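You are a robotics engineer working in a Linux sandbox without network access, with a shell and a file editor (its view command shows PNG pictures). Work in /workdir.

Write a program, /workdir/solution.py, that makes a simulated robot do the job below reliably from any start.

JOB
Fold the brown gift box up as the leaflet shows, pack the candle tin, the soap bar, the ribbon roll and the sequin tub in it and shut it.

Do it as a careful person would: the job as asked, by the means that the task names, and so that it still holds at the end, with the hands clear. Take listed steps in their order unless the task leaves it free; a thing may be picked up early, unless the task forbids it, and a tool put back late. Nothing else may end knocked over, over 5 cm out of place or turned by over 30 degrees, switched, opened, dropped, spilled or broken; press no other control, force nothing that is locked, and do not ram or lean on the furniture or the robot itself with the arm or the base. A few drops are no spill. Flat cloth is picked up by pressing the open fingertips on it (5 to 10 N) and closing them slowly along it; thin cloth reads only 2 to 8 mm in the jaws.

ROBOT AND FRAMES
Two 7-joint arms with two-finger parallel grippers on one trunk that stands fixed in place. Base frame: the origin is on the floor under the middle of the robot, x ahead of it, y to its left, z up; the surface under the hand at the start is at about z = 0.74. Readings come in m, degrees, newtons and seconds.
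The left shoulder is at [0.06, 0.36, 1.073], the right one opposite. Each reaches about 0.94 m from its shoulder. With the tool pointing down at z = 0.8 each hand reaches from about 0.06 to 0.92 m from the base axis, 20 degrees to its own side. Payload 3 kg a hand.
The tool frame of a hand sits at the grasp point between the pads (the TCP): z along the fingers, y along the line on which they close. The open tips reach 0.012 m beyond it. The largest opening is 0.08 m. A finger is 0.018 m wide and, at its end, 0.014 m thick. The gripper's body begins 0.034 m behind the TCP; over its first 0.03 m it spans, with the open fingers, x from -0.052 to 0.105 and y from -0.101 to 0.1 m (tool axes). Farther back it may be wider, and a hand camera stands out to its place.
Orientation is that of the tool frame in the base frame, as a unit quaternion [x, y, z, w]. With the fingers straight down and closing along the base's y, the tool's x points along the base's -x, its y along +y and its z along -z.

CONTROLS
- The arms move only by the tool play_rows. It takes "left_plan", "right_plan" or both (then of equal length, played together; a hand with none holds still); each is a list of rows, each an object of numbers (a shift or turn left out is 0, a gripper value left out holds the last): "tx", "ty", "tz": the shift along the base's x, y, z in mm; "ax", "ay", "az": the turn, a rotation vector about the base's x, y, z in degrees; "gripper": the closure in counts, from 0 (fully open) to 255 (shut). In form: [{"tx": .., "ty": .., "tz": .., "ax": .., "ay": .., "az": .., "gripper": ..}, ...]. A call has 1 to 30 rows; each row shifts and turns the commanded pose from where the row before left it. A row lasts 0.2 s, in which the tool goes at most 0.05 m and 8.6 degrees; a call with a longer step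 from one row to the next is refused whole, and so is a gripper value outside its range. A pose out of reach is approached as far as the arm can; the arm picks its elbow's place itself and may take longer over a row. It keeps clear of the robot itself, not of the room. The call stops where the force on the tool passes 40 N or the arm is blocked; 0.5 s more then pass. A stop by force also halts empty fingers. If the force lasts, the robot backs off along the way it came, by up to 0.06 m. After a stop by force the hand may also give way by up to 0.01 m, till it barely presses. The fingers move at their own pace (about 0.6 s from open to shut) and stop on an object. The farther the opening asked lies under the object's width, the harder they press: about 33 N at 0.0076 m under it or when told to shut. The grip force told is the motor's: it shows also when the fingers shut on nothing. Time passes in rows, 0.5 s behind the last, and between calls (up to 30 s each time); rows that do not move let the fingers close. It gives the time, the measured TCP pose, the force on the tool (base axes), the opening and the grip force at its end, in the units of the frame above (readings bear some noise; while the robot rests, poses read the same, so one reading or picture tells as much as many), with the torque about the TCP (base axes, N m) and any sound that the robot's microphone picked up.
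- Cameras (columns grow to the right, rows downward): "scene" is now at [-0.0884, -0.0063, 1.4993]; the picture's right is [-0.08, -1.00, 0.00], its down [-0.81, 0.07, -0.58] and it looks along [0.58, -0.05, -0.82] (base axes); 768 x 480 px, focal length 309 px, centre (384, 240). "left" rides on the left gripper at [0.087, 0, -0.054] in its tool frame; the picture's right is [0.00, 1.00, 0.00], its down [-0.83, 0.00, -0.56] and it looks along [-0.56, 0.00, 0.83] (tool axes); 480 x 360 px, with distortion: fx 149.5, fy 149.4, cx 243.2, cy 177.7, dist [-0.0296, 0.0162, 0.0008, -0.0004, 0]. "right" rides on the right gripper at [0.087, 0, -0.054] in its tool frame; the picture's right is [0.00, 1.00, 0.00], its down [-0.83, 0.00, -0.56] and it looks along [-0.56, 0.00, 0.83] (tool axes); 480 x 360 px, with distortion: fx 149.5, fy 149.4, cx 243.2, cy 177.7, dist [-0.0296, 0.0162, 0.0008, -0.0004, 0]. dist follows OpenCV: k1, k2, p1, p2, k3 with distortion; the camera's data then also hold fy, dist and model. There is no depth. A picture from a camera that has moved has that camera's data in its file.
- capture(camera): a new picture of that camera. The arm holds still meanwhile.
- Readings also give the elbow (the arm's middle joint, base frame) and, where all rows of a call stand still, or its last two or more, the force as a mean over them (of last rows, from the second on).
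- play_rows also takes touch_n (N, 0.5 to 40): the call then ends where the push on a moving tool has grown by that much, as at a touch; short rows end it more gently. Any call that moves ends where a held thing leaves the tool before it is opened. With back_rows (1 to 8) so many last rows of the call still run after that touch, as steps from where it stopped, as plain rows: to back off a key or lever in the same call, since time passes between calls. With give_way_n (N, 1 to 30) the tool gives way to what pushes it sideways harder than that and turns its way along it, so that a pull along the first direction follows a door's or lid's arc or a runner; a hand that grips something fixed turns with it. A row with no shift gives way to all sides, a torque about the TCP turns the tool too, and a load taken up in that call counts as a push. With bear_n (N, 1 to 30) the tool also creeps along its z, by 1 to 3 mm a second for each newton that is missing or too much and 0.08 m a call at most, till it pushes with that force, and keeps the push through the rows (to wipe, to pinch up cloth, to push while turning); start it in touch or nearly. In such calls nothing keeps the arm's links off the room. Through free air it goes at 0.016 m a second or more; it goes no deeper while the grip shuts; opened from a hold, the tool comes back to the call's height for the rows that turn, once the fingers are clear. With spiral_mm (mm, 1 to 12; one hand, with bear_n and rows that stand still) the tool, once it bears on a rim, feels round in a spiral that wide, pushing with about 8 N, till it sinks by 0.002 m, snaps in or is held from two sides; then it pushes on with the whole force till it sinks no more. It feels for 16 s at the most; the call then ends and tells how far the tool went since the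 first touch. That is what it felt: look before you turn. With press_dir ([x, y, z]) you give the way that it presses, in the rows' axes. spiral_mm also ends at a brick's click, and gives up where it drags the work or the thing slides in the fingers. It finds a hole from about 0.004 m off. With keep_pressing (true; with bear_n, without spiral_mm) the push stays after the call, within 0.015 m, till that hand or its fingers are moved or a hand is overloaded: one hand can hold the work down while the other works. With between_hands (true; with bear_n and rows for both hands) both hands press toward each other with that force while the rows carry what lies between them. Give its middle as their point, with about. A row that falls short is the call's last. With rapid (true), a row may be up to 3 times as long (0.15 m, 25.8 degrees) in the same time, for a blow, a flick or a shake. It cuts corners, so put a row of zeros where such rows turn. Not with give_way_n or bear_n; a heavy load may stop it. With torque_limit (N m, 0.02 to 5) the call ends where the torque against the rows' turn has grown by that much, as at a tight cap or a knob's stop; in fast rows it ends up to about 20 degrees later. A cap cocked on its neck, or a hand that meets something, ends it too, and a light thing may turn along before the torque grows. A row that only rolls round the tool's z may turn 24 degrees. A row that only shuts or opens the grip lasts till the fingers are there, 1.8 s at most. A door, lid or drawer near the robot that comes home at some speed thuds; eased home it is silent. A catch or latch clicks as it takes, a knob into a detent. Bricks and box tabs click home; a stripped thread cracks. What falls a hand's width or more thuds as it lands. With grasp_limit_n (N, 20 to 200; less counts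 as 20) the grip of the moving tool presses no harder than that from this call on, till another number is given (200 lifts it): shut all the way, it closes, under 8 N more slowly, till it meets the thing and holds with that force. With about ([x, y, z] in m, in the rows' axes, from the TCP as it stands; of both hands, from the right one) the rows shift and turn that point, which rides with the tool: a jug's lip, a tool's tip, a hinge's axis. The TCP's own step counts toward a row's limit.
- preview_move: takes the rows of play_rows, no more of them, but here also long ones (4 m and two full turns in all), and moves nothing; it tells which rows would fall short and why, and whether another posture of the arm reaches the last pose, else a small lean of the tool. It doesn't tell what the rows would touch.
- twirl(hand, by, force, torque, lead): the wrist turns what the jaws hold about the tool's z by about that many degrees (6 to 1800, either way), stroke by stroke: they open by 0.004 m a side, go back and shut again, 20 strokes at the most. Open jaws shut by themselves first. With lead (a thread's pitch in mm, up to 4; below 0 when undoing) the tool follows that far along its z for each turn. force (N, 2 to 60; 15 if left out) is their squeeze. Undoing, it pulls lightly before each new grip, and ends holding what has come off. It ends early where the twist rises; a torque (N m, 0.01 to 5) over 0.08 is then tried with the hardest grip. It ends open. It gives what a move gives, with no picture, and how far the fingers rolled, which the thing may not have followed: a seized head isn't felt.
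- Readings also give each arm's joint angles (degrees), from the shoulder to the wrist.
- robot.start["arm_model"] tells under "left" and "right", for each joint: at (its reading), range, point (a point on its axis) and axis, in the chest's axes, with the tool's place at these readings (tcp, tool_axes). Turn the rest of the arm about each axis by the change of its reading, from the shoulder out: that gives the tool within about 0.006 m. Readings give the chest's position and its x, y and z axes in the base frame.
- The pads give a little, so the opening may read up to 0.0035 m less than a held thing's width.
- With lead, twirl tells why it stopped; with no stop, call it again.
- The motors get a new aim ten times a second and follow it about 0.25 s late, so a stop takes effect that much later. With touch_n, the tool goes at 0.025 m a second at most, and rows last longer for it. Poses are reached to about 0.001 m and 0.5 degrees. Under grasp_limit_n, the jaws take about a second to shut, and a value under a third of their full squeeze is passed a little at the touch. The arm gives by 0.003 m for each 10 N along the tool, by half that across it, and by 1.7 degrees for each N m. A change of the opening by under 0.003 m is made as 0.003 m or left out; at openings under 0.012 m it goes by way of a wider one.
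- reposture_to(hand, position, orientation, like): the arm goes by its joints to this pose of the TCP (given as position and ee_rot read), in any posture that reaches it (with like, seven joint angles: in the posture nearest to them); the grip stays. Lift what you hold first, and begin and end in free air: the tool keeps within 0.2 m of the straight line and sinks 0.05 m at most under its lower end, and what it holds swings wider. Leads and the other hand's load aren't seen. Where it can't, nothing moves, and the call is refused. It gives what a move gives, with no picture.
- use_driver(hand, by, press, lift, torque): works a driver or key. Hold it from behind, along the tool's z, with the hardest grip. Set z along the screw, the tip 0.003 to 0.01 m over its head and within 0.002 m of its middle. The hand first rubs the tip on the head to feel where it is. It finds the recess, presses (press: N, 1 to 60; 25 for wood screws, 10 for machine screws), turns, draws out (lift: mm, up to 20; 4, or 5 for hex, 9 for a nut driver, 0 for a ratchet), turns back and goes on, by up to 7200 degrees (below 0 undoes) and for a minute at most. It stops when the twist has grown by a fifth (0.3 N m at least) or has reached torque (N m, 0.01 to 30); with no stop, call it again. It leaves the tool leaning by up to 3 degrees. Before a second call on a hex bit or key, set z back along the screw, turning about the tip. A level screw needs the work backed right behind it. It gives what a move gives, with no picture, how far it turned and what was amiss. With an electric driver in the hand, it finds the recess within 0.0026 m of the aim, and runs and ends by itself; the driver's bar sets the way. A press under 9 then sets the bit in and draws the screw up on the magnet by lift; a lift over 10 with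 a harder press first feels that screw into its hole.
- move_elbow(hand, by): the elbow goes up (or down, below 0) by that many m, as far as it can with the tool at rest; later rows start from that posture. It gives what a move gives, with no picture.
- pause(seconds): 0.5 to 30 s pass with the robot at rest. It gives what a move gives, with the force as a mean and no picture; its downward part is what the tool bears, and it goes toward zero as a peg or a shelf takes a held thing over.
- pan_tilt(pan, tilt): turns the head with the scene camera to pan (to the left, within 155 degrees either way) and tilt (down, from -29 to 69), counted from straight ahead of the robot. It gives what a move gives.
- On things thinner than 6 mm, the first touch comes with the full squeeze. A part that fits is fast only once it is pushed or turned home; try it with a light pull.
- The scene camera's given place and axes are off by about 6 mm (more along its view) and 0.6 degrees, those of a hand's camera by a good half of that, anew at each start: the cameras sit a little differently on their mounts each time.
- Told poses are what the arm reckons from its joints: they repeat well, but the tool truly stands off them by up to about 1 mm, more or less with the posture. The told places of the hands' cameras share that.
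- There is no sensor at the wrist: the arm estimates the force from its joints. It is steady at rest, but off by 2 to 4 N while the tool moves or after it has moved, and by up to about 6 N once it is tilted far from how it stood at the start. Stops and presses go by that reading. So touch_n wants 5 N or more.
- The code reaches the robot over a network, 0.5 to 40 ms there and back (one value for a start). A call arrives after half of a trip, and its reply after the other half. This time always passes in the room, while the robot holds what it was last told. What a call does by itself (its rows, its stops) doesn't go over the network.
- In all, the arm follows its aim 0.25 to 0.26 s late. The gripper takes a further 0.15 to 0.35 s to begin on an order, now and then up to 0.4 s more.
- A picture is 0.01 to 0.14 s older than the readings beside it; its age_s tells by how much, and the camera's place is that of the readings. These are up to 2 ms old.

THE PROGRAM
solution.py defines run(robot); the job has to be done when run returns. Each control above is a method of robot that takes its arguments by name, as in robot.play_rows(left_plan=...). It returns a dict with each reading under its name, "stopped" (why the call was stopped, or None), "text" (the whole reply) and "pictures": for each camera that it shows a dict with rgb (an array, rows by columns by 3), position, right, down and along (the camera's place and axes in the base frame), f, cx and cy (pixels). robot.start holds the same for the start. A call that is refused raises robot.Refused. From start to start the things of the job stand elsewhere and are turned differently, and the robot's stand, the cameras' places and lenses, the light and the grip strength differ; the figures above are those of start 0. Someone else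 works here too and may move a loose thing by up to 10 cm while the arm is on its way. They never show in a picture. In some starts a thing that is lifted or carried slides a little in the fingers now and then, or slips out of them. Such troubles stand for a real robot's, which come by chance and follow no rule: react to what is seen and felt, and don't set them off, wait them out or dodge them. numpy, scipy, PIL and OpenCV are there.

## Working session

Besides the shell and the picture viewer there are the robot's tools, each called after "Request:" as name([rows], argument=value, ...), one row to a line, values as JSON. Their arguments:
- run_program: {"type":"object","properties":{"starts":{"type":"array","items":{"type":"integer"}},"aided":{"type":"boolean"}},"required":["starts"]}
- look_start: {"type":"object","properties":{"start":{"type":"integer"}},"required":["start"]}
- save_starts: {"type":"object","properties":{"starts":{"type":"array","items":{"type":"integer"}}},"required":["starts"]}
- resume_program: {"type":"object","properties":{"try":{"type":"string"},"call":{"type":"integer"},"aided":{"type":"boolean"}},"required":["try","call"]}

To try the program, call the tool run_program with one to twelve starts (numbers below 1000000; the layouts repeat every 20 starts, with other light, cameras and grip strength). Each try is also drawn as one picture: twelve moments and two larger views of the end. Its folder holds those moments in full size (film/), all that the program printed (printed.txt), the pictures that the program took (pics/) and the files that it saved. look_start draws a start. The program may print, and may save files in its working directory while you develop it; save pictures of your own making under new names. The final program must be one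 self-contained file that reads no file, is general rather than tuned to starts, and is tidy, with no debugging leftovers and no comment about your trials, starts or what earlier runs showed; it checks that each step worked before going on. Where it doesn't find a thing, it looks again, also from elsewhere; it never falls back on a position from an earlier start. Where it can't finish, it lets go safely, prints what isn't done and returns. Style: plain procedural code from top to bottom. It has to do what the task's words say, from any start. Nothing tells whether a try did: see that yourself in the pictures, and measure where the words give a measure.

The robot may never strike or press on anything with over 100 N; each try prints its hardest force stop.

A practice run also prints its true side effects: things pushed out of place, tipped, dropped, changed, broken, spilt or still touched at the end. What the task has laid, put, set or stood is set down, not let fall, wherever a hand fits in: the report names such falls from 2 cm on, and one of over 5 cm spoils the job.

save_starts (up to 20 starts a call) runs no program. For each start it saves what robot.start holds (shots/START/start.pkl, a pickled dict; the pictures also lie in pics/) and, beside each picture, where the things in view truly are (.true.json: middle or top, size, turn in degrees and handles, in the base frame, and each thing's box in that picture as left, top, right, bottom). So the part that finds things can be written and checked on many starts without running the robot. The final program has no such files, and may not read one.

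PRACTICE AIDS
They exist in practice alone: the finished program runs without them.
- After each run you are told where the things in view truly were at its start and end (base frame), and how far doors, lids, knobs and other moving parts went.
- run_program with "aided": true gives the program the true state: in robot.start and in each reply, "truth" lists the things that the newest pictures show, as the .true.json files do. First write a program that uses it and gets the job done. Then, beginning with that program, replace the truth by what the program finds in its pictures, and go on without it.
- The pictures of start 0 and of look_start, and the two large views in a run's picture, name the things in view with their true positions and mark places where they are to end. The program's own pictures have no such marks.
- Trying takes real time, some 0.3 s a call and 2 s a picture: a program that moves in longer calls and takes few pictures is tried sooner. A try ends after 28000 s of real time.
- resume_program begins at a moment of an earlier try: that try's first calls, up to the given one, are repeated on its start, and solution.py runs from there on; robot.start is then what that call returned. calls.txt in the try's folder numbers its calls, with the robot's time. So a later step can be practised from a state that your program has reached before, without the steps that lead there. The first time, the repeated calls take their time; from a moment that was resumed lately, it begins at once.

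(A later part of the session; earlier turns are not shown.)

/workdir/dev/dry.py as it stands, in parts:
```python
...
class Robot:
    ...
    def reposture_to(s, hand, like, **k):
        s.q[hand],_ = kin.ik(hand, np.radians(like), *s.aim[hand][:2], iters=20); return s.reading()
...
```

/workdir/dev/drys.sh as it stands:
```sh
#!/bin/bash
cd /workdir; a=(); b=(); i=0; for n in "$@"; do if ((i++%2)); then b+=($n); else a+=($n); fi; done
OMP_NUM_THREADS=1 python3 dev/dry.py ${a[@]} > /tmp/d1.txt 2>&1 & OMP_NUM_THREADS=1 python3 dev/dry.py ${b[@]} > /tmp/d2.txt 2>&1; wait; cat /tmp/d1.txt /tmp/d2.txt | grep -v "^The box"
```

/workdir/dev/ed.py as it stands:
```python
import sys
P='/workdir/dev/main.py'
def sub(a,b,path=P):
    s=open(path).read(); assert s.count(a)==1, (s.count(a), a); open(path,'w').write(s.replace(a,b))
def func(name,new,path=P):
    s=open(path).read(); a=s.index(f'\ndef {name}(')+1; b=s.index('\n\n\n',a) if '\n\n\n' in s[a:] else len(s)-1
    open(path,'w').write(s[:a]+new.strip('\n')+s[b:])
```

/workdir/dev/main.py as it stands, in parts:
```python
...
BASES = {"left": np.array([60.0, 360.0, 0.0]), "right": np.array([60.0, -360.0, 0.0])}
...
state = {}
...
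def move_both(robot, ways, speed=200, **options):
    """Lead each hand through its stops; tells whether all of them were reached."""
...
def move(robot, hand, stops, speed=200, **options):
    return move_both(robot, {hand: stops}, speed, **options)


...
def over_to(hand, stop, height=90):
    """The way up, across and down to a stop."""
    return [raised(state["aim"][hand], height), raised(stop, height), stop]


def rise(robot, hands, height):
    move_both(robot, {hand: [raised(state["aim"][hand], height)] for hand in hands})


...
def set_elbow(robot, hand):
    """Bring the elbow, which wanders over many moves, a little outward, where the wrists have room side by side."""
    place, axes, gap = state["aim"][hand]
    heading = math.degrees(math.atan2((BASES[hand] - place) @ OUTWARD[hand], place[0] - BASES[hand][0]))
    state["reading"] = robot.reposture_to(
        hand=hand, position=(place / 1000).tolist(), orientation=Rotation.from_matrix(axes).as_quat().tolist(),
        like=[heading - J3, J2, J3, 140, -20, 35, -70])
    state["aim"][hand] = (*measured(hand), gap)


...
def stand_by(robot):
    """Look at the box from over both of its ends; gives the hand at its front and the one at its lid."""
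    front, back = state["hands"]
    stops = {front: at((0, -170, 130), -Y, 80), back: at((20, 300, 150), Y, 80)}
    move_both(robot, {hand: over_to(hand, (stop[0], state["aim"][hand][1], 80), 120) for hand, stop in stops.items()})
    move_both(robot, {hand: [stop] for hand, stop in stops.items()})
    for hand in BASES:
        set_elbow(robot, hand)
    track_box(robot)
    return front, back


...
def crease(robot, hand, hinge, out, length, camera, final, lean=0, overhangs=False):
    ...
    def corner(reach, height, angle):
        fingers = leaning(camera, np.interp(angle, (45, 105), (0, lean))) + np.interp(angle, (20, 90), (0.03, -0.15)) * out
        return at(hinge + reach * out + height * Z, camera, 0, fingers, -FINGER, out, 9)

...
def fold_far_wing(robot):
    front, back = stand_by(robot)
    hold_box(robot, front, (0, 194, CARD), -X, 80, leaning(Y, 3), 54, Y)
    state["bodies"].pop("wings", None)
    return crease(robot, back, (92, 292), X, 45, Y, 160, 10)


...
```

```bash
cd /workdir; PYTHONPATH=dev python3 - <<'E'
from ed import *
sub('''    move_both(robot, {hand: over_to(hand, (stop[0], state["aim"][hand][1], 80), 120) for hand, stop in stops.items()})
''','''    rise(robot, BASES, 120)
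    for hand, stop in stops.items():
        move(robot, hand, [(stop[0], state["aim"][hand][1], 80)])
''')
sub("np.interp(angle, (45, 105), (0, lean))","np.interp(angle, (10, 90), (lean / 3, lean))")
sub("(92, 292), X, 45, Y, 160, 10)","(92, 288), X, 45, Y, 160, 20)")
sub('''    state["reading"] = robot.reposture_to(
        hand=hand, position=(place / 1000).tolist(), orientation=Rotation.from_matrix(axes).as_quat().tolist(),
        like=[heading - J3, J2, J3, 140, -20, 35, -70])
''','''    reach = math.dist(place[:2], BASES[hand][:2])
    shoulder, twist, elbow = (np.interp(reach, (300, 450, 650), row) for row in ((-25, -5, 28), (0, J2, J3), (170, 152, 115)))
    state["reading"] = robot.reposture_to(
        hand=hand, position=(place / 1000).tolist(), orientation=Rotation.from_matrix(axes).as_quat().tolist(),
        like=[heading - twist, shoulder, twist, elbow, 0, 35, heading - 90])
''')
E
for j in 0,0 0,45; do echo "JJ=$j"; JJ=$j dev/drys.sh 0 7 8 10 3 14 | grep -v "LIM [3-8] .4"; done
```

```text
JJ=0,0
#### start 0 edge 238 t 613 calls 389
   7 fold_side -1 | LIM 0 r1 | 93 crease/pinch
   7 fold_side -1 | IKERR 177 | 93 crease/pinch
   12 fold_far_wing | CLR -10 5.7 6.4 | 241 crease/lift_edge
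   13 fold_flap | CLR 19 5.7 6.4 | 248 stand_by/rise
   14 raise_back_wall | CLR -15 5.7 6.4 | 278 stand_by/rise
   14 raise_back_wall | IKERR 7 | 295 raise_back_wall/open_lid
#### start 8 edge 394 t 604 calls 388
   12 fold_far_wing | CLR -13 5.7 6.4 | 232 crease/lift_edge
   13 fold_flap | CLR 4 5.7 6.4 | 271 fold_flap/crease
   14 raise_back_wall | CLR 11 5.7 6.4 | 277 stand_by/rise
#### start 3 edge 300 t 612 calls 389
   12 fold_far_wing | CLR -15 5.7 6.4 | 233 crease/lift_edge
   13 fold_flap | CLR 7 5.8 6.4 | 272 fold_flap/crease
   14 raise_back_wall | CLR 17 5.7 6.4 | 278 stand_by/rise
#### start 7 edge 538 t 608 calls 388
   6 fold_side 1 | CLR 20 6.4 5.7 | 59 crease/lift_edge
   10 fold_back_ears | CLR 13 5.7 5.8 | 180 fold_back_ears/push_ear
   11 fold_near_wing | CLR 22 5.7 5.8 | 195 stand_by/rise
   12 fold_far_wing | CLR -7 5.7 6.4 | 232 crease/lift_edge
   13 fold_flap | CLR 2 5.7 6.4 | 273 crease/pinch
   14 raise_back_wall | CLR 6 5.8 6.4 | 277 stand_by/rise
#### start 10 edge 338 t 624 calls 399
   12 fold_far_wing | CLR -15 6.4 5.7 | 243 crease/lift_edge
   13 fold_flap | CLR 5 6.4 5.7 | 282 fold_flap/crease
   14 raise_back_wall | CLR 16 6.4 5.7 | 288 stand_by/rise
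#### start 14 edge 488 t 615 calls 389
   6 fold_side 1 | CLR 23 6.4 5.7 | 60 crease/lift_edge
   10 fold_back_ears | CLR 18 5.7 5.8 | 181 fold_back_ears/push_ear
   12 fold_far_wing | CLR -9 5.7 6.4 | 233 crease/lift_edge
   13 fold_flap | CLR 2 5.7 6.4 | 274 crease/pinch
   14 raise_back_wall | CLR 7 5.7 6.4 | 278 stand_by/rise
JJ=0,45
#### start 0 edge 238 t 613 calls 389
   7 fold_side -1 | LIM 0 r1 | 93 crease/pinch
   7 fold_side -1 | IKERR 177 | 93 crease/pinch
   12 fold_far_wing | CLR -10 5.7 6.4 | 241 crease/lift_edge
   13 fold_flap | CLR 19 5.7 6.4 | 248 stand_by/rise
   14 raise_back_wall | CLR -15 5.7 6.4 | 278 stand_by/rise
   14 raise_back_wall | IKERR 7 | 295 raise_back_wall/open_lid
#### start 8 edge 394 t 604 calls 388
   12 fold_far_wing | CLR -9 5.7 6.4 | 232 crease/lift_edge
   13 fold_flap | CLR 9 5.7 6.4 | 271 fold_flap/crease
   14 raise_back_wall | CLR 16 5.7 6.4 | 277 stand_by/rise
#### start 3 edge 300 t 612 calls 389
   12 fold_far_wing | CLR -15 5.7 6.4 | 233 crease/lift_edge
   13 fold_flap | CLR 7 5.8 6.4 | 272 fold_flap/crease
   14 raise_back_wall | CLR 17 5.7 6.4 | 278 stand_by/rise
#### start 7 edge 538 t 608 calls 388
   12 fold_far_wing | CLR 20 5.7 6.4 | 233 crease/lift_edge
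   14 raise_back_wall | CLR 24 8.18 8.18 | 277 stand_by/rise
#### start 10 edge 338 t 624 calls 399
   12 fold_far_wing | CLR -15 6.4 5.7 | 243 crease/lift_edge
   13 fold_flap | CLR 5 6.4 5.7 | 282 fold_flap/crease
   14 raise_back_wall | CLR 16 6.4 5.7 | 288 stand_by/rise
#### start 14 edge 488 t 615 calls 389
   12 fold_far_wing | CLR 15 5.7 6.4 | 233 crease/lift_edge
   14 raise_back_wall | CLR 24 8.18 8.18 | 278 stand_by/rise
```

```bash
cd /workdir && wc -l dev/*.py && sed -n 1,420p dev/main.py
```

```text
   11 dev/build.py
  119 dev/dbg.py
   63 dev/dry.py
    7 dev/ed.py
   55 dev/kin.py
   27 dev/layouts.py
  860 dev/main.py
   22 dev/vis.py
 1164 total
"""Fold the gift box up, pack it and shut it.

Lengths are in mm and angles in degrees. Box coordinates start under the middle of the box's floor,
with y toward the lid and x away from the robot. A stop is (place, axes, opening) of a hand.
"""
import math

import cv2
import numpy as np
from scipy.optimize import least_squares
from scipy.spatial import ConvexHull
from scipy.spatial.distance import cdist
from scipy.spatial.transform import Rotation

X, Y, Z = np.eye(3)
TABLE = 740.0
CARD = 2.8
TIP = 12.0
FINGER = 14.0
BASES = {"left": np.array([60.0, 360.0, 0.0]), "right": np.array([60.0, -360.0, 0.0])}
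OUTWARD = {"left": Y, "right": -Y}
OVERHEAD = 1e6 * Z

state = {}
import os; J2, J3 = eval(os.environ.get('JJ', '20,45'))


class Trouble(Exception):
    """A step cannot be done."""


# Shapes

def unit(v):
    return np.asarray(v, float) / np.linalg.norm(v)


def sin(degrees):
    return np.sin(np.radians(degrees))


def cos(degrees):
    return np.cos(np.radians(degrees))


def prism(outline, top, foot=0):
    """The corners of an upright convex body, from one half of its outline."""
    return np.array([(sx * x, y, z) for x, y in outline for sx in (1, -1) for z in (foot, top)], float)


def drum(radius, top, foot=0):
    return prism([(radius * sin(a), radius * cos(a)) for a in range(0, 181, 15)], top, foot)


def frame_of(pose):
    """Origin and axes for a pose (x, y, yaw); mirrored where x would else point toward the robot."""
    axes = Rotation.from_euler("z", pose[2], degrees=True).as_matrix()
    return np.array([pose[0], pose[1], TABLE]), axes * [np.sign(axes[0, 0]) or 1, 1, 1]


def placed(body, pose):
    origin, axes = frame_of(pose)
    return origin + np.asarray(body, float) @ axes.T


def rim_of(points):
    """Points 1 mm apart round the convex outline."""
    corners = cv2.convexHull(np.float32(points[:, :2]))[:, 0]
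    return np.vstack([np.linspace(a, b, round(math.dist(a, b)), endpoint=False)
                      for a, b in zip(corners, np.roll(corners, 1, 0))])


PANELS = {
    "floor": prism([(96.5, -91.5), (96.5, 144)], CARD),
    "sides": prism([(139, -149), (148.5, -131), (150, -88), (150, 87), (148.5, 129), (139, 147)], CARD),
    "front wall": prism([(91, -205), (94.5, -145), (94.5, -91.5)], CARD),
    "lid": prism([(93, 144), (93, 317)], CARD),
    "wings": prism([(92, 150), (109, 156), (123, 170), (137.7, 199), (137.7, 293), (92, 311.5)], CARD),
    "flap": prism([(88, 317), (76, 363.2)], CARD),
}
TRAY = prism([(98, -93.2), (98, 87)], 55)
SHUT_BOX = prism([(98, -93.2), (98, 93)], 56)

# A tint is (log red/green, log blue/green), counted from the table's pink.
CARD_TINT = np.array([-0.01, -0.30])
ITEMS = {
    "candle tin": dict(tint=(0.02, 0.40), within=0.17, coloured=drum(20, 26, 25), body=drum(27, 26), width=54),
    "soap bar": dict(tint=(-0.50, -0.26), within=0.20, body=prism([(35, -22), (35, 22)], 24), width=44),
    "ribbon roll": dict(tint=(0.35, 0.16), within=0.24, body=drum(22, 20), width=44),
    "sequin tub": dict(tint=(-0.06, -0.91), within=0.40, body=drum(22, 25), width=44),
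}


# Moving

def measured(hand):
    reading = state["reading"]
    return np.array(reading[hand + "_position"]) * 1000, Rotation.from_quat(reading[hand + "_ee_rot"]).as_matrix()


def opening(hand):
    return 1000 * state["reading"][hand + "_gripper_width"]


def in_reach(hand, stop):
    """The stop, leaned just enough if the wrist would else come too near the shoulder or too far from it."""
    place, axes, gap = stop
    away = unit((place - BASES[hand]) * [1, 1, 0])
    for lean in sorted(np.arange(-25, 25, 0.5), key=abs):
        leaned = Rotation.from_rotvec(np.cross(Z, away) * lean, degrees=True).as_matrix() @ axes
        fingers = leaned[:, 2]
        wrist = place - 207 * fingers - 88 * unit(away - fingers * (away @ fingers))
        if 228 < math.dist(wrist, BASES[hand] + 1073 * Z) < 707:
            return place, leaned, gap
    return stop


def rows_for(hand, stops, speed):
    """Stops one row apart; a wide turn of the wrist goes by way of the middle of its range."""
    place, axes, _ = state["aim"][hand]
    rows = []
    for new_place, new_axes, gap in stops:
        legs = [(new_place, new_axes)]
        if np.trace(axes.T @ new_axes) < -0.5:
            legs.insert(0, ((place + new_place) / 2, np.column_stack([-X, Y, -Z])))
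        for end_place, end_axes in legs:
            spin = Rotation.from_matrix(end_axes @ axes.T).as_rotvec(degrees=True)
            count = math.ceil(max(1, math.dist(end_place, place) / (0.2 * speed), np.linalg.norm(spin) / 8) - 1e-6)
            for part in np.arange(1, count + 1) / count:
                turned = Rotation.from_rotvec(spin * part, degrees=True).as_matrix() @ axes
                rows.append((place + (end_place - place) * part, turned, gap))
            place, axes = end_place, end_axes
    return rows


def move_both(robot, ways, speed=200, **options):
    """Lead each hand through its stops; tells whether all of them were reached."""
    aims = {hand: rows_for(hand, [in_reach(hand, row) for row in rows_for(hand, stops, speed)], speed)
            for hand, stops in ways.items()}
    count = max(len(rows) for rows in aims.values())
    for first in range(0, count, 30):
        plans = {}
        for hand, rows in aims.items():
            plan = plans[hand + "_plan"] = []
            for i in range(first, min(first + 30, count)):
                place, axes, gap = rows[min(i, len(rows) - 1)]
                old_place, old_axes, _ = state["aim"][hand]
                spin = Rotation.from_matrix(axes @ old_axes.T).as_rotvec(degrees=True)
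                row = dict(zip(("tx", "ty", "tz", "ax", "ay", "az"), np.round([*(place - old_place), *spin], 4).tolist()))
                plan.append(dict(row, gripper=int(round(255 * (1 - min(gap, 80) / 80)))))
                state["aim"][hand] = (place, axes, gap)
        reading = state["reading"] = robot.play_rows(**plans, **options)
        state["clicks"] += reading["text"].count("click")
        if reading["stopped"] or "out of reach" in reading["text"]:
            for hand in BASES if "passed its limit" in reading["text"] else ways:
                state["aim"][hand] = (*measured(hand), state["aim"][hand][2])
            if "passed its limit" in reading["text"]:
                raise Trouble("a hand met something")
            return False
    return True


def move(robot, hand, stops, speed=200, **options):
    return move_both(robot, {hand: stops}, speed, **options)


def set_jaws(robot, hand, gap, **options):
    move(robot, hand, [(*state["aim"][hand][:2], gap)], **options)
    return opening(hand)


def at(point, camera, gap, fingers=-Z, across=0.0, side=X, ahead=0.0, pose=None):
    """The stop that puts a spot of the fingertips' end on a point of the box (or of another pose).

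    The spot lies across from the jaws' middle toward side, and ahead of it toward the camera.
    """
    origin, frame = frame_of(state["box"] if pose is None else pose)
    z = unit(fingers)
    x = unit(camera - z * (camera @ z))
    y = np.cross(z, x)
    y = y if y @ side > 0 else -y
    place = origin + frame @ (np.asarray(point, float) - TIP * z - across * y - ahead * x)
    x, z = frame @ x, frame @ z
    return place, np.column_stack([x, np.cross(z, x), z]), gap


def above(hand, spot, height, roll, gap=80):
    """An upright stop over a spot of the table, the camera rolled outward from the robot's side."""
    return at((spot[0], spot[1], height), -X * cos(roll) + OUTWARD[hand] * sin(roll), gap, pose=(0, 0, 0))


def raised(stop, height):
    place, axes, gap = stop
    return np.array([place[0], place[1], max(place[2], TABLE + height)]), axes, gap


def shifted(stop, by):
    return stop[0] + by, stop[1], stop[2]


def leaning(toward, degrees):
    """The fingers' direction when the wrist leans toward a level direction."""
    return -Z * cos(degrees) - toward * sin(degrees)


def pressed(hand, stop, sink):
    """The aim that presses straight down; the arm, as it gives, would else slide away from its base."""
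    back = BASES[hand] - stop[0] * [1, 1, 0]
    return shifted(stop, sink * (0.38 * unit(back) - Z))


def over_to(hand, stop, height=90):
    """The way up, across and down to a stop."""
    return [raised(state["aim"][hand], height), raised(stop, height), stop]


def rise(robot, hands, height):
    move_both(robot, {hand: [raised(state["aim"][hand], height)] for hand in hands})


def hold(robot, hand, stop, sink=10, height=90):
    move(robot, hand, over_to(hand, shifted(stop, 8 * Z), height))
    move(robot, hand, [shifted(stop, Z), pressed(hand, stop, sink)], speed=25)


def set_elbow(robot, hand):
    """Bring the elbow, which wanders over many moves, a little outward, where the wrists have room side by side."""
    place, axes, gap = state["aim"][hand]
    heading = math.degrees(math.atan2((BASES[hand] - place) @ OUTWARD[hand], place[0] - BASES[hand][0]))
    reach = math.dist(place[:2], BASES[hand][:2])
    shoulder, twist, elbow = (np.interp(reach, (300, 450, 650), row) for row in ((-25, -5, 28), (0, J2, J3), (170, 152, 115)))
    state["reading"] = robot.reposture_to(
        hand=hand, position=(place / 1000).tolist(), orientation=Rotation.from_matrix(axes).as_quat().tolist(),
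        like=[heading - twist, shoulder, twist, elbow, 0, 35, heading - 90])
    state["aim"][hand] = (*measured(hand), gap)


# Seeing

def capture(robot, camera):
    """A picture with each pixel's tint; the table's pink and the card are its commonest pair of colours."""
    picture = dict(robot.capture(camera=camera)["pictures"][camera], camera=camera)
    rgb = cv2.GaussianBlur(picture["rgb"].astype(np.float32) + 1, (0, 0), 0.6)
    tint = np.log(rgb[..., [0, 2]] / rgb[..., [1]])
    if camera not in state["pink"]:
        counts = cv2.GaussianBlur(np.histogram2d(*tint.reshape(-1, 2).T, 200, [(-1, 1)] * 2)[0], (0, 0), 1.5)
        pairs = counts * np.roll(counts, np.rint(-100 * CARD_TINT).astype(int), (0, 1))
        state["pink"][camera] = np.array(np.unravel_index(pairs.argmax(), pairs.shape)) / 100 - 0.995
    picture["tint"] = (tint - state["pink"][camera]).astype(np.float32)
    picture["tint"][rgb.max(axis=2) < 35] = np.nan
    return picture


def lens(picture):
    """The camera's place and axes, corrected for the way it sits on its mount."""
    mount = state["mount"].get(picture["camera"], np.zeros(6))
    axes = np.column_stack([picture["right"], picture["down"], picture["along"]])
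    return (1000 * np.array(picture["position"]) + axes @ mount[:3],
            axes @ Rotation.from_rotvec(mount[3:], degrees=True).as_matrix())


def grid(middle, half, step):
    steps = np.arange(-(half // step), half // step + 1) * step
    return np.stack(np.meshgrid(middle[0] + steps, middle[1] + steps, [TABLE], indexing="ij"), axis=-1)[:, :, 0]


def tints_at(picture, points):
    eye, axes = lens(picture)
    x, y, depth = np.moveaxis((points - eye) @ axes, -1, 0)
    x, y = (np.clip(v / np.maximum(depth, 1e-3), -5, 5) for v in (x, y))
    k1, k2, p1, p2, k3 = picture.get("dist", [0] * 5)
    r2 = x * x + y * y
    bulge = 1 + r2 * (k1 + r2 * (k2 + r2 * k3))
    column = picture["cx"] - 0.5 + picture["f"] * (x * bulge + 2 * p1 * x * y + p2 * (r2 + 2 * x * x))
    row = picture["cy"] - 0.5 + picture.get("fy", picture["f"]) * (y * bulge + p1 * (r2 + 2 * y * y) + 2 * p2 * x * y)
    row[r2 > 4.5] = -9
    return cv2.remap(picture["tint"], np.float32(column), np.float32(row), cv2.INTER_LINEAR, borderValue=(np.nan, np.nan))


def like(tints, tint, within):
    return np.uint8(np.linalg.norm(tints - tint, axis=-1) < within)


def beside(mask, solid, reach):
    return cv2.dilate(cv2.erode(mask, np.ones((solid, solid))), np.ones((reach, reach)))


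def outside(points, eye, pose, bodies):
    """How far points of the table lie outside the outline of the bodies, as seen from the eye."""
    gaps = []
    for body in bodies:
        rays = placed(body, pose) - eye
        sides = ConvexHull(eye[:2] + rays[:, :2] * (TABLE - eye[2]) / rays[:, 2:]).equations
        gaps.append((points[..., :2] @ sides[:, :2].T + sides[:, 2]).max(axis=-1))
    return np.min(gaps, axis=0)


def card_edges(picture, pose):
    """Rays, in the camera's axes, to where card meets table."""
    points = grid(pose, 420, 1)
    tints = tints_at(picture, points)
    border = cv2.morphologyEx(np.uint8(tints[..., 1] < CARD_TINT[1] / 2), cv2.MORPH_GRADIENT, np.ones((3, 3)))
    border &= beside(like(tints, 0, 0.11), 5, 15) & beside(like(tints, CARD_TINT, 0.16), 5, 15)
    eye, axes = lens(picture)
    return (points[(border > 0) & (points[..., 0] > state["edge"] + 8)][::3] - eye) @ axes


def edge_misses(picture, rays, pose):
    eye, axes = lens(picture)
    rays = rays @ axes.T
    return outside(eye + rays * (TABLE - eye[2]) / rays[:, 2:], eye, pose, state["bodies"].values())


def search_box(pictures, middle, half, yaws):
    """The rough pose at which the box covers the most card next to the table, and the least table."""
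    step, size = 4, 420
    points, patch = grid(middle, half + size, step), grid(middle, size, step)
    views = []
    for picture in pictures:
        tints = tints_at(picture, points)
        table = like(tints, 0, 0.11)
        views.append((lens(picture)[0], np.float32(like(tints, CARD_TINT, 0.13) & beside(table, 3, 9)) - table))
    found = []
    for yaw in yaws:
        score = 0
        for eye, view in views:
            covered = outside(patch, eye, (*middle[:2], yaw), state["bodies"].values()) < 0
            score += cv2.matchTemplate(view, np.float32(covered), cv2.TM_CCORR)
        found.append((score.max(), *grid(middle, half, step).reshape(-1, 3)[score.argmax(), :2], yaw))
    return np.array(max(found)[1:])


def fit_box(pictures, pose, cameras=()):
    """Fit the pose, and the mounts of the cameras named, to the card's edges; also counts the points that fit."""
    edges = [(picture, card_edges(picture, pose)) for picture in pictures]

    def misses(values):
        state["mount"].update(zip(cameras, values[3:].reshape(-1, 6)))
        seen = [edge_misses(picture, rays, values[:3]) * 250 / np.linalg.norm(rays, axis=1) for picture, rays in edges]
        return np.concatenate([*seen, (values[:3] - pose) / 20, values[3:] / 10])

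    values = np.concatenate([pose, np.zeros(6 * len(cameras))])
    for within in (14, 6, 3):
        edges = [(picture, rays[abs(edge_misses(picture, rays, values[:3])) < within]) for picture, rays in edges]
        values = least_squares(misses, values, loss="cauchy", f_scale=within / 4, xtol=1e-5).x
    return values[:3], np.sum(abs(misses(values)) < 1.5)


def track_box(robot):
    """Find the box anew, near where it was; tells how far it has moved."""
    pictures = [capture(robot, hand) for hand in BASES]
    old = state["box"]
    near, near_count = fit_box(pictures, old)
    far, far_count = fit_box(pictures, search_box(pictures, old, 120, old[2] + np.arange(-30, 31, 3)))
    if max(near_count, far_count) < 100:
        raise Trouble("the box is not in view")
    state["box"] = far if far_count > 1.4 * near_count else near
    return np.linalg.norm(placed(TRAY, state["box"]) - placed(TRAY, old), axis=1).max()


def spot_item(pictures, name):
    """Note the pose of the patch of the item's colour that fits its outline best; tells whether one fits."""
    item = ITEMS[name]
    body = item.get("coloured", item["body"])
    found = [(np.inf,)]
    for picture in pictures:
        eye = lens(picture)[0]
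        points = grid(eye, 1.6 * (eye[2] - TABLE), 1)
        mask = beside(like(tints_at(picture, points), item["tint"], item["within"]), 3, 3)
        count, patches = cv2.connectedComponents(cv2.dilate(mask, np.ones((45, 45))))
        for patch in range(1, count):
            inside = points[(patches == patch) & (mask > 0)]
            if 600 < len(inside) < 12000:
                rim = rim_of(inside)
                middle, (length, width), yaw = cv2.minAreaRect(np.float32(rim))
                guess = [*middle, yaw + 90 * (width > length), 0]
                fit = least_squares(lambda v: outside(rim, eye, v, [body]) - v[3], guess, max_nfev=20)
                found.append((fit.fun.std() + abs(fit.x[3]) / 4, *fit.x[:3]))
    misfit, *pose = min(found)
    if misfit < 3:
        state["items"][name] = np.array(pose)
    return misfit < 3


def map_table(pictures, scene):
    """Note the table's front edge, its spots with room round them, and those of the leaflet behind the box."""
    points = grid((650, 0), 750, 3)
    pink = [beside(like(tints_at(picture, points), 0, 0.13), 3, 3) for picture in (*pictures, scene)]
    state["edge"] = points[np.argmin(np.cumsum(np.any(pink[:-1], axis=0).sum(axis=1) - 80)), 0, 0] + 1
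    table = np.any(pink, axis=0) | (outside(points, OVERHEAD, state["box"], PANELS.values()) < 0)
    table = cv2.morphologyEx(np.uint8(table & (points[..., 0] > state["edge"])), cv2.MORPH_CLOSE, np.ones((41, 41)))
    spots = points[::3, ::3, :2]
    state["roomy"] = spots[cv2.erode(table, np.ones((41, 41)))[::3, ::3] > 0]
    state["tall"] = spots[(table[::3, ::3] == 0) & (spots[..., 0] > state["edge"] + 300) & (abs(spots[..., 1]) < 550)]


def look_down(robot, middle, spread, height=275, roll=0):
    """Pictures from both hands, held to the left and right of a spot."""
    middle = np.clip([middle[0], middle[1], 0], (400, -150, 0), (720, 150, 0))
    move_both(robot, {hand: over_to(hand, above(hand, middle + spread * out, height, roll), height)
                      for hand, out in OUTWARD.items()})
    return [capture(robot, hand) for hand in BASES]


def survey(robot):
    """Find the flat box, learn from it how the hands' cameras sit, and find the table and the items."""
    yaws = range(-90, 270, 4)
    pose = search_box([capture(robot, "scene")], (550, 0), 400, yaws)
    high = look_down(robot, placed((-30, 80, 0), pose), 270)
    scene = capture(robot, "scene")
    pose, count = fit_box(high[:1], search_box([*high, scene], (550, 0), 400, yaws))
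    if count < 250:
        return False
    middle = placed((0, 80, 0), pose)
    low = look_down(robot, middle, 160, 140, -60) + look_down(robot, middle, 130, 130, 90)
    state["box"], count = fit_box(high + low, pose, list(BASES))
    state["hands"] = ("right", "left") if cos(pose[2]) > 0 else ("left", "right")
    map_table(high, scene)
    for name in ITEMS:
        spot_item(high, name)
```

```bash
cd /workdir && sed -n 420,1100p dev/main.py
```

```text
        spot_item(high, name)
    return count > 2600


def search_item(robot, name):
    for ahead, spread in ((110, 300), (180, 450), (150, 150), (260, 320)):
        if spot_item(look_down(robot, (state["edge"] + ahead, 0), spread), name):
            return
    raise Trouble(f"the {name} is not to be seen")


def stand_by(robot):
    """Look at the box from over both of its ends; gives the hand at its front and the one at its lid."""
    front, back = state["hands"]
    stops = {front: at((0, -170, 130), -Y, 80), back: at((20, 300, 150), Y, 80)}
    rise(robot, BASES, 120)
    for hand, stop in stops.items():
        move(robot, hand, [(stop[0], state["aim"][hand][1], 80)])
    move_both(robot, {hand: [stop] for hand, stop in stops.items()})
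    for hand in BASES:
        set_elbow(robot, hand)
    track_box(robot)
    return front, back


def hold_box(robot, hand, *spot, sink=10, height=90, **details):
    """Press on a spot of the box, given as for at(), and make sure that the box has stayed in place."""
    hold(robot, hand, at(*spot, **details), sink, height)
    if track_box(robot) > 8:
        raise Trouble("the box has moved")


# Carrying the items

def room_for(name, stop):
    """The room that a hand at this stop has from the other things, as far as it matters."""
    place, axes, _ = stop
    low = [rim_of(placed(ITEMS[other]["body"], pose)) for other, pose in state["items"].items() if other != name]
    if "tray" in state["bodies"]:
        low.append(rim_of(placed(TRAY, state["box"])))
    fingers = place + np.outer((-1, 1), axes[:, 1]) * (ITEMS[name]["width"] / 2 + 16)
    body = place + np.array([(105, 0), (-52, 0), (25, 102), (25, -102), (-25, 102), (-25, -102)]) @ axes[:, :2].T
    return min(cdist(fingers[:, :2], np.vstack(low)).min() - 14, cdist(body[:, :2], state["tall"]).min(initial=12))


def grip(robot, hand, name):
    """Settle over the item by the hand's camera and take it; tells whether it is in the jaws."""
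    width = ITEMS[name]["width"]

    def over_item(height):
        pose = state["items"][name]
        rolls = [(45 - OUTWARD[hand][1] * pose[2]) % 180 - 45] if name == "soap bar" else (90, 60, 120, 30, 0, -30)
        return max((above(hand, pose, height, roll, width + 18) for roll in rolls), key=lambda stop: room_for(name, stop))

    for _ in range(4):
        hover = (*over_item(75)[:2], 80)
        move(robot, hand, over_to(hand, hover, 130))
        if not spot_item([capture(robot, hand)], name):
            search_item(robot, name)
        elif math.dist(state["items"][name][:2], hover[0][:2]) < 8:
            move(robot, hand, [over_item(75), over_item(32)], speed=120)
            return (move(robot, hand, [over_item(8.5)], touch_n=8)
                    and abs(set_jaws(robot, hand, 0, grasp_limit_n=20) - width) < 6)
    return False


def set_down(robot, hand, stop):
    move(robot, hand, [shifted(stop, 14 * Z)], speed=100)
    move(robot, hand, [stop], touch_n=6)
    set_jaws(robot, hand, opening(hand) + 8)
    rise(robot, [hand], 90)


def carry(robot, hand, name, goal, height):
    """Bring the item to the goal stop, with the TCP that high on the way; tells whether it is seen there."""
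    if grip(robot, hand, name):
        lifted = raised(state["aim"][hand], height)
        drawn_back = shifted(lifted, min(0, state["edge"] + 260 - lifted[0][0]) * X)
        if move(robot, hand, [lifted, drawn_back, raised(goal, height)], speed=150) and opening(hand) > 15:
            set_down(robot, hand, goal)
            set_jaws(robot, hand, 80)
            state["items"][name][:2] = goal[0][:2]
            return spot_item([capture(robot, hand)], name) and math.dist(state["items"][name][:2], goal[0][:2]) < 12
        state["items"][name][:2] = measured(hand)[0][:2]
    let_go(robot, hand)
    return False


def let_go(robot, hand):
    """Put down what the hand may still hold, open it and lift it clear."""
    place, axes, gap = state["aim"][hand]
    if gap == 0 and opening(hand) > 15:
        move(robot, hand, [(np.array([place[0], place[1], TABLE + 20]), axes, 0)], touch_n=6)
    set_jaws(robot, hand, opening(hand) + 10)
    rise(robot, [hand], 130)


def hand_for(name):
    return "left" if state["items"][name][1] > state["box"][1] else "right"


def work_pose():
    """Square to the table, well clear of the leaflet, with the near flaps past the table's edge."""
    x = state["edge"] + np.interp(state["edge"], (240, 340, 450, 540), (120, 112, 112, 101))
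    lid_side = np.sign(cos(state["box"][2]))
    return np.array([x, lid_side * np.interp(x, (400, 640), (0, -62)), 90 - 90 * lid_side])


def clear_of_work(spots):
    """How far spots lie outside what the box and the hands sweep."""
    start, goal = state["box"], work_pose()
    along = (spots[:, 1] - goal[1]) * cos(goal[2])
    swept = [outside(spots, OVERHEAD, pose, PANELS.values()) - 55 for pose in np.linspace(start, goal, 6)]
    return np.min([np.maximum(along - 495, -350 - along), *swept], axis=0)


def put_aside(robot, name):
    for other in ITEMS:
        if other not in state["items"]:
            search_item(robot, other)
    place = state["items"][name][None, :2]
    if clear_of_work(place)[0] > 0:
        return True
    hand, spots = hand_for(name), state["roomy"]
    reach = cdist(spots, [BASES[hand][:2]])[:, 0]
    apart = cdist(spots, [pose[:2] for other, pose in state["items"].items() if other != name]).min(axis=1)
    spots = spots[(clear_of_work(spots) > 12) & (apart > 100) & (reach > 330) & (reach < 740)]
    spots = spots[cdist(spots, state["tall"]).min(axis=1, initial=999) > 130]
    if not len(spots):
        raise Trouble(f"there is no room for the {name}")
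    return carry(robot, hand, name, above(hand, spots[cdist(spots, place).argmin()], 8, 90, 0), 56)


def pack(robot, name):
    front, _ = stand_by(robot)
    hand = hand_for(name)
    rows = (-30, 38) if hand == front else (38, -30)
    slot = next((x, y) for y in rows for x in (34, -38) if (x, y) not in state["slots"])
    goal = at((*slot, CARD + 8.3), -Y if hand == front else Y, 0)
    done = carry(robot, hand, name, goal, 92 if hand == front else 125)
    if done:
        state["slots"].append(slot)
    return done


# Folding

def slide_box(robot):
    """Slide the flat box to the work pose under one fingertip of each hand."""
    spots = dict(zip(stand_by(robot), [(50, -20, CARD), (50, 250, CARD)]))
    for hand, spot in spots.items():
        hold(robot, hand, at(spot, -X, 0), sink=3, height=40)
    start, goal = state["box"], work_pose()
    poses = np.linspace(start, goal, int(math.dist(start[:2], goal[:2]) / 6 + abs(start[2] - goal[2])) + 2)
    move_both(robot, {hand: [pressed(hand, at(spot, -X, 0, pose=pose), 3) for pose in poses] for hand, spot in spots.items()})
    stand_by(robot)
    return np.all(abs(state["box"] - goal) < (5, 10, 1))


def lift_edge(robot, hand, arc, out, first, overhangs=False):
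    """Push a fingertip against the cut edge of a flap and raise it by friction; gives how far off the edge lay.

    On the table, a short lift to the arc's stop number first leaves the edge high enough for a sure one.
    """
    out = frame_of(state["box"])[1] @ out
    start = arc[0]
    move(robot, hand, over_to(hand, shifted(start, 8 * out + 6 * Z)))
    move(robot, hand, [shifted(start, 8 * out - (9 if overhangs else 2.5) * Z)], speed=12)
    level = ((measured(hand)[0] - start[0])[2] - 0.6) * Z
    for count in (first, len(arc))[overhangs:]:
        asked = -3
        for _ in range(5):
            move(robot, hand, [shifted(start, level + asked * out)], speed=25)
            found = (measured(hand)[0] - start[0]) @ out
            if found - asked > 3.5:
                break
            asked = max(found - 5.5, -16)
        push = np.interp(range(len(arc)), (first, len(arc)), (5, 1))
        way = [shifted(stop, level + (found - depth) * out) for stop, depth in zip(arc[:count], push)]
        move(robot, hand, way + way[-1:] * 3)
        if count < len(arc):
            clear = shifted(start, level + (found + 5) * out)
            move(robot, hand, [raised(clear, way[-1][0][2] - TABLE), shifted(clear, 3 * Z)], speed=50)
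            move(robot, hand, [shifted(clear, -Z)], speed=10)
    return np.clip(found + 1, -5, 5) * out


def pinch(robot, hand, point, camera, lean=0):
    """Close the jaws lightly where a flap should stand, which also sets it upright; tells whether it is there."""
    move(robot, hand, over_to(hand, at(point, camera, 56, leaning(camera, lean))))
    found = set_jaws(robot, hand, 0, grasp_limit_n=20)
    set_jaws(robot, hand, 40, grasp_limit_n=200)
    rise(robot, [hand], 90)
    return 1.5 < found < 6


def crease(robot, hand, hinge, out, length, camera, final, lean=0, overhangs=False):
    """Lift a flat flap by its edge and bend it over, so far that it springs back to upright."""
    hinge = np.array([*hinge, 0.0])

    def corner(reach, height, angle):
        fingers = leaning(camera, np.interp(angle, (10, 90), (lean / 3, lean))) + np.interp(angle, (20, 90), (0.03, -0.15)) * out
        return at(hinge + reach * out + height * Z, camera, 0, fingers, -FINGER, out, 9)

    arc = [corner(length * cos(a), length * sin(a), a) for a in range(0, 61, 4)]
    offset = lift_edge(robot, hand, arc, out, 7, overhangs)
    way = [corner(length * cos(a) + CARD / 2, length * sin(a) - 10, a) for a in (75, 90)]
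    way += [corner((length - 10) * cos(a) + CARD / 2 * sin(a), (length - 10) * sin(a) + CARD / 2 * (1 - cos(a)), a)
            for a in np.linspace(105, final, 4)]
    way = [shifted(stop, offset) for stop in way]
    move(robot, hand, way + way[-1:] * 18, speed=50)
    move(robot, hand, way[-2:-5:-1] + [corner(8, length - 10, 105), corner(8, 78, 105)], speed=80)
    return pinch(robot, hand, hinge - 10 * camera + (length - 16) * Z, camera, lean)


def fold_side(robot, sx):
    front, back = stand_by(robot)
    hold_box(robot, back, (-sx * 25, 70, CARD), -X, 80)
    state["bodies"].pop("sides", None)
    return crease(robot, front, (sx * 96.5, -78), sx * X, 53.5, -Y, 151, 10, sx < 0)


def push_ear(robot, hand, sx, sy, final):
    hinge = np.array([sx * 100, sy * 88.0, 36.0])
    out, along = sx * X, sy * Y

    def push(angle):
        ray = along * cos(angle) - out * sin(angle)
        normal = out * cos(angle) + along * sin(angle)
        point = hinge + 42 * ray + normal * (CARD / 2 + FINGER * abs(normal[0]) + 9 * abs(normal[1]))
        return at(point, along, 0)

    move(robot, hand, over_to(hand, push(-30)))
    move(robot, hand, [push(a) for a in np.linspace(0, final, 11)] + [push(final)] * 15, speed=60)
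    move(robot, hand, [push(120), push(100), push(70), raised(push(70), 90)], speed=100)


def fold_front_ears(robot):
    front, back = stand_by(robot)
    hold_box(robot, back, (0, 145, CARD), -X, 80)
    for sx in (1, -1):
        push_ear(robot, front, sx, -1, 140)
    sides = [pinch(robot, front, (sx * 96.5, -55, 38), -Y) for sx in (-1, 1)]
    return all(sides + [pinch(robot, front, (sx * 62, -88.5, 38), -X) for sx in (1, -1)])


def roll_front_wall(robot):
    """Raise the front wall while curling its inner half, roll that over the ears and press the tabs home."""
    def face(wall, curl, reach):
        angles = np.array([wall, wall + curl / 2, wall + curl, wall + curl - 90])
        lengths = np.array([53.1, 7.1, reach, CARD / 2])
        return np.array([25, -91.8 - lengths @ cos(angles), CARD / 2 + lengths @ sin(angles)])

    def push(wall, curl, reach, lean):
        return at(face(wall, curl, reach), -X, 44, leaning(-Y, lean), 22 + FINGER, Y)

    def squeeze(curl):
        point = face(89, curl, np.interp(curl, (100, 140), (31, 41)))
        gap = point[1] + 94
        return at(point, -X, gap, leaning(-Y, np.interp(curl, (100, 150), (12, 0))), gap / 2, Y)

    front, back = stand_by(robot)
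    hold_box(robot, back, (-45, 105, CARD), -X, 80)
    state["bodies"].pop("front wall", None)
    arc = [push(a, a, 51, -2) for a in np.linspace(0, 19, 12)]
    arc += [push(*angles, 51, -2) for angles in np.linspace((19, 19), (25, 45), 10)[1:]]
    lift_edge(robot, front, arc, -Y, 12)
    for stage in ((35, 52, 44, 0), (60, 55, 44, 6), (84, 52, 44, 10), (86, 75, 44, 12)):
        move(robot, front, [push(*stage)], speed=50)
    for curl in range(100, 181, 10):
        move(robot, front, [squeeze(curl)] * 3, speed=30)
    thickness = set_jaws(robot, front, 0)
    if 7 < thickness < 12:
        set_jaws(robot, front, 13)
        move(robot, front, [at((25, -88.3, 0), -X, 13)] * 4, speed=10)
        move(robot, front, [at((25, -88.3, 20), -X, 13)], speed=50)
    set_jaws(robot, front, thickness + 25)
    rise(robot, [front], 90)
    if state["clicks"] >= 2:
        state["bodies"]["tray"] = TRAY
    return state["clicks"] >= 2


def fold_back_ears(robot):
    front, back = stand_by(robot)
    hold_box(robot, front, (0, -88.3, 56), -Y, 70, leaning(-Y, 8), ahead=5, sink=8)
    for sx in (1, -1):
        push_ear(robot, back, sx, 1, 155)
    return all([pinch(robot, back, (sx * 58, 87.5, 36), -X) for sx in (-1, 1)])


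def fold_near_wing(robot):
    front, back = stand_by(robot)
    hold_box(robot, back, (0, 314, CARD), Y, 80, leaning(Y, 25), ahead=9)
    return crease(robot, front, (-92, 194), -X, 45, -Y, 160, 10, True)


def fold_far_wing(robot):
    front, back = stand_by(robot)
    hold_box(robot, front, (0, 194, CARD), -X, 80, leaning(Y, 3), 54, Y)
    state["bodies"].pop("wings", None)
    return crease(robot, back, (92, 288), X, 45, Y, 160, 20)


def fold_flap(robot):
    front, back = stand_by(robot)
    hold_box(robot, front, (0, 194, CARD), -X, 80, leaning(Y, 3), 54, Y)
    state["bodies"].pop("flap", None)
    return crease(robot, back, (56, 317.2), Y, 45.5, -X, 135)


# The back wall and the lid

# The way of the hand behind the lid: back wall, lid, distance from the lid's crease, lean, roll, opening.
LID_WAY = np.array([(5, 0, 171, 45, 0, 0), (20, 2, 167, 55, 0, 0), (45, 10, 160, 55, 0, 0), (62, 14, 153, 45, 0, 0),
                    (90, 18, 135, 35, 90, 0), (90, 45, 95, 35, 90, 80), (90, 58, 62, 35, 90, 80), (90, 64, 64, 40, 90, 80)])


def lid_point(x, wall, lid, along, inward):
    angles = np.array([wall, wall + lid, wall + lid + 90])
    lengths = np.array([53, along, inward])
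    return np.array([x, 91.4 + lengths @ cos(angles), CARD / 2 + lengths @ sin(angles)])


def lid_push(wall, lid, along, lean, roll, gap):
    point = lid_point(0, wall, lid, along, -CARD / 2 - 8 * abs(sin(wall + lid + lean)))
    return at(point, -Y * cos(roll) - X * sin(roll), gap, leaning(Y, lean), (gap + FINGER) / 2 * sin(roll), -Y)


def lid_way(first, last):
    stages = np.linspace(first, last, int(abs(last - first) * 6) + 1)
    return [lid_push(*(np.interp(stage, range(len(LID_WAY)), column) for column in LID_WAY.T)) for stage in stages]


def straddle(lid, behind=0):
    """One finger on the lid and the other behind the back wall."""
    return lid_push(90, lid, (87 * cos(104 - lid) - behind - 1) / sin(lid), 104 - lid, 90, 80)


def hold_front(robot, hand):
    """Hold the front wall down from a hand that leans out of the lid's way."""
    hold_box(robot, hand, (0, -90, 56), Y, 70, leaning(-Y, 60), ahead=-9, sink=7, height=110)


def behind_lid():
    return shifted(lid_way(0, 0)[0], 45 * frame_of(state["box"])[1] @ Y)


def open_lid(robot, hand):
    """Press the lid back, out of the way of the hands."""
    way = [at(lid_point(0, wall, 0, 45, CARD / 2 + 3), -X, 0, leaning(-Y, 0.6 * wall)) for wall in range(70, -1, -10)]
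    move(robot, hand, over_to(hand, way[0], 260))
    move(robot, hand, way + way[-1:] * 12 + way[:-5:-1], speed=80)


def raise_back_wall(robot):
    """Lift the lid by a wing till a hand fits under it, push the back wall upright, and open the lid for packing."""
    def on_wing(wall, gap):
        return at(lid_point(92 if state["box"][0] < 520 else -92, wall, wall / 5, 125, 24), Y, gap, leaning(Y, 20 - wall))

    front, back = stand_by(robot)
    hold_front(robot, front)
    move(robot, back, over_to(back, on_wing(0, 30)))
    if not 1.5 < set_jaws(robot, back, 0, grasp_limit_n=20) < 6:
        return False
    state["bodies"] = {"tray": TRAY}
    move(robot, back, [on_wing(wall, 0) for wall in [*range(5, 56, 5), *[55] * 10, 45, 35, 22]], speed=100)
    set_jaws(robot, back, 30, grasp_limit_n=200)
    move(robot, back, over_to(back, behind_lid(), 200))
    upright = move(robot, back, lid_way(0, 4) + lid_way(4, 4) * 5 + lid_way(4, 0.5) + [behind_lid()], speed=100)
    open_lid(robot, back)
    return upright


def shut_lid(robot):
    """Swing the lid over, bend its flap in behind the front wall with the other hand, and lay it home."""
    def tuck(*spots):
        move(robot, front, [at((0, y, z), Y, 70, leaning(-Y, 60), ahead=-9) for y, z in spots], speed=35)

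    front, back = stand_by(robot)
    hold_front(robot, front)
    move(robot, back, over_to(back, behind_lid(), 200), grasp_limit_n=200)
    move(robot, back, lid_way(0, 7), speed=100)
    move(robot, back, [straddle(64)], speed=30)
    tuck((-90, 59), (-130, 62), (-130, 76))
    move(robot, back, [straddle(72)], speed=60)
    tuck((-112, 72), (-99, 63), (-86, 60))
    move(robot, back, [straddle(lid) for lid in np.arange(72.5, 78.1, 0.5)])
    tuck((-110, 62))
    move(robot, back, [straddle(lid) for lid in range(79, 95)] + [straddle(94)] * 15)
    move(robot, back, [straddle(88, 5), straddle(80, 5)], speed=40)
    move(robot, back, [raised(straddle(80, 15), 170)])
    state["bodies"] = {"tray": SHUT_BOX}
    stand_by(robot)
    return True


# The job

STEPS = [
    ("find the box", survey),
    *((f"make room by the {name}", put_aside, name) for name in ITEMS),
    ("slide the box square", slide_box),
    ("fold the far side up", fold_side, 1),
    ("fold the near side up", fold_side, -1),
    ("fold the front ears in", fold_front_ears),
    ("fold the front wall up and roll it over", roll_front_wall),
    ("fold the back ears in", fold_back_ears),
    ("fold the near wing in", fold_near_wing),
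    ("fold the far wing in", fold_far_wing),
    ("fold the flap in", fold_flap),
    ("fold the back wall up", raise_back_wall),
    *((f"pack the {name}", pack, name) for name in ITEMS),
    ("shut the lid", shut_lid),
]


def attempt(robot, step, *details):
    """Do a step, up to three times, till its check passes; gives None, or else why it failed."""
    for _ in range(3):
        try:
            if step(robot, *details):
                return None
            reason = "its check failed"
        except (Trouble, robot.Refused) as trouble:
            reason = str(trouble)
        state["aim"] = {hand: (*measured(hand), state["aim"][hand][2]) for hand in BASES}
        for hand in BASES:
            let_go(robot, hand)
    return reason


def run(robot):
    state.update(reading=robot.start, clicks=0, edge=0, pink={}, mount={}, items={}, slots=[], bodies=dict(PANELS))
    state["aim"] = {hand: (*measured(hand), opening(hand)) for hand in BASES}
    for number, (words, *step) in enumerate(STEPS):
        reason = attempt(robot, *step)
        if reason:
            print(f"Could not {words}: {reason}. Not done:", "; ".join(rest[0] for rest in STEPS[number:]))
            return
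    print("The box is folded, packed and shut.")
```

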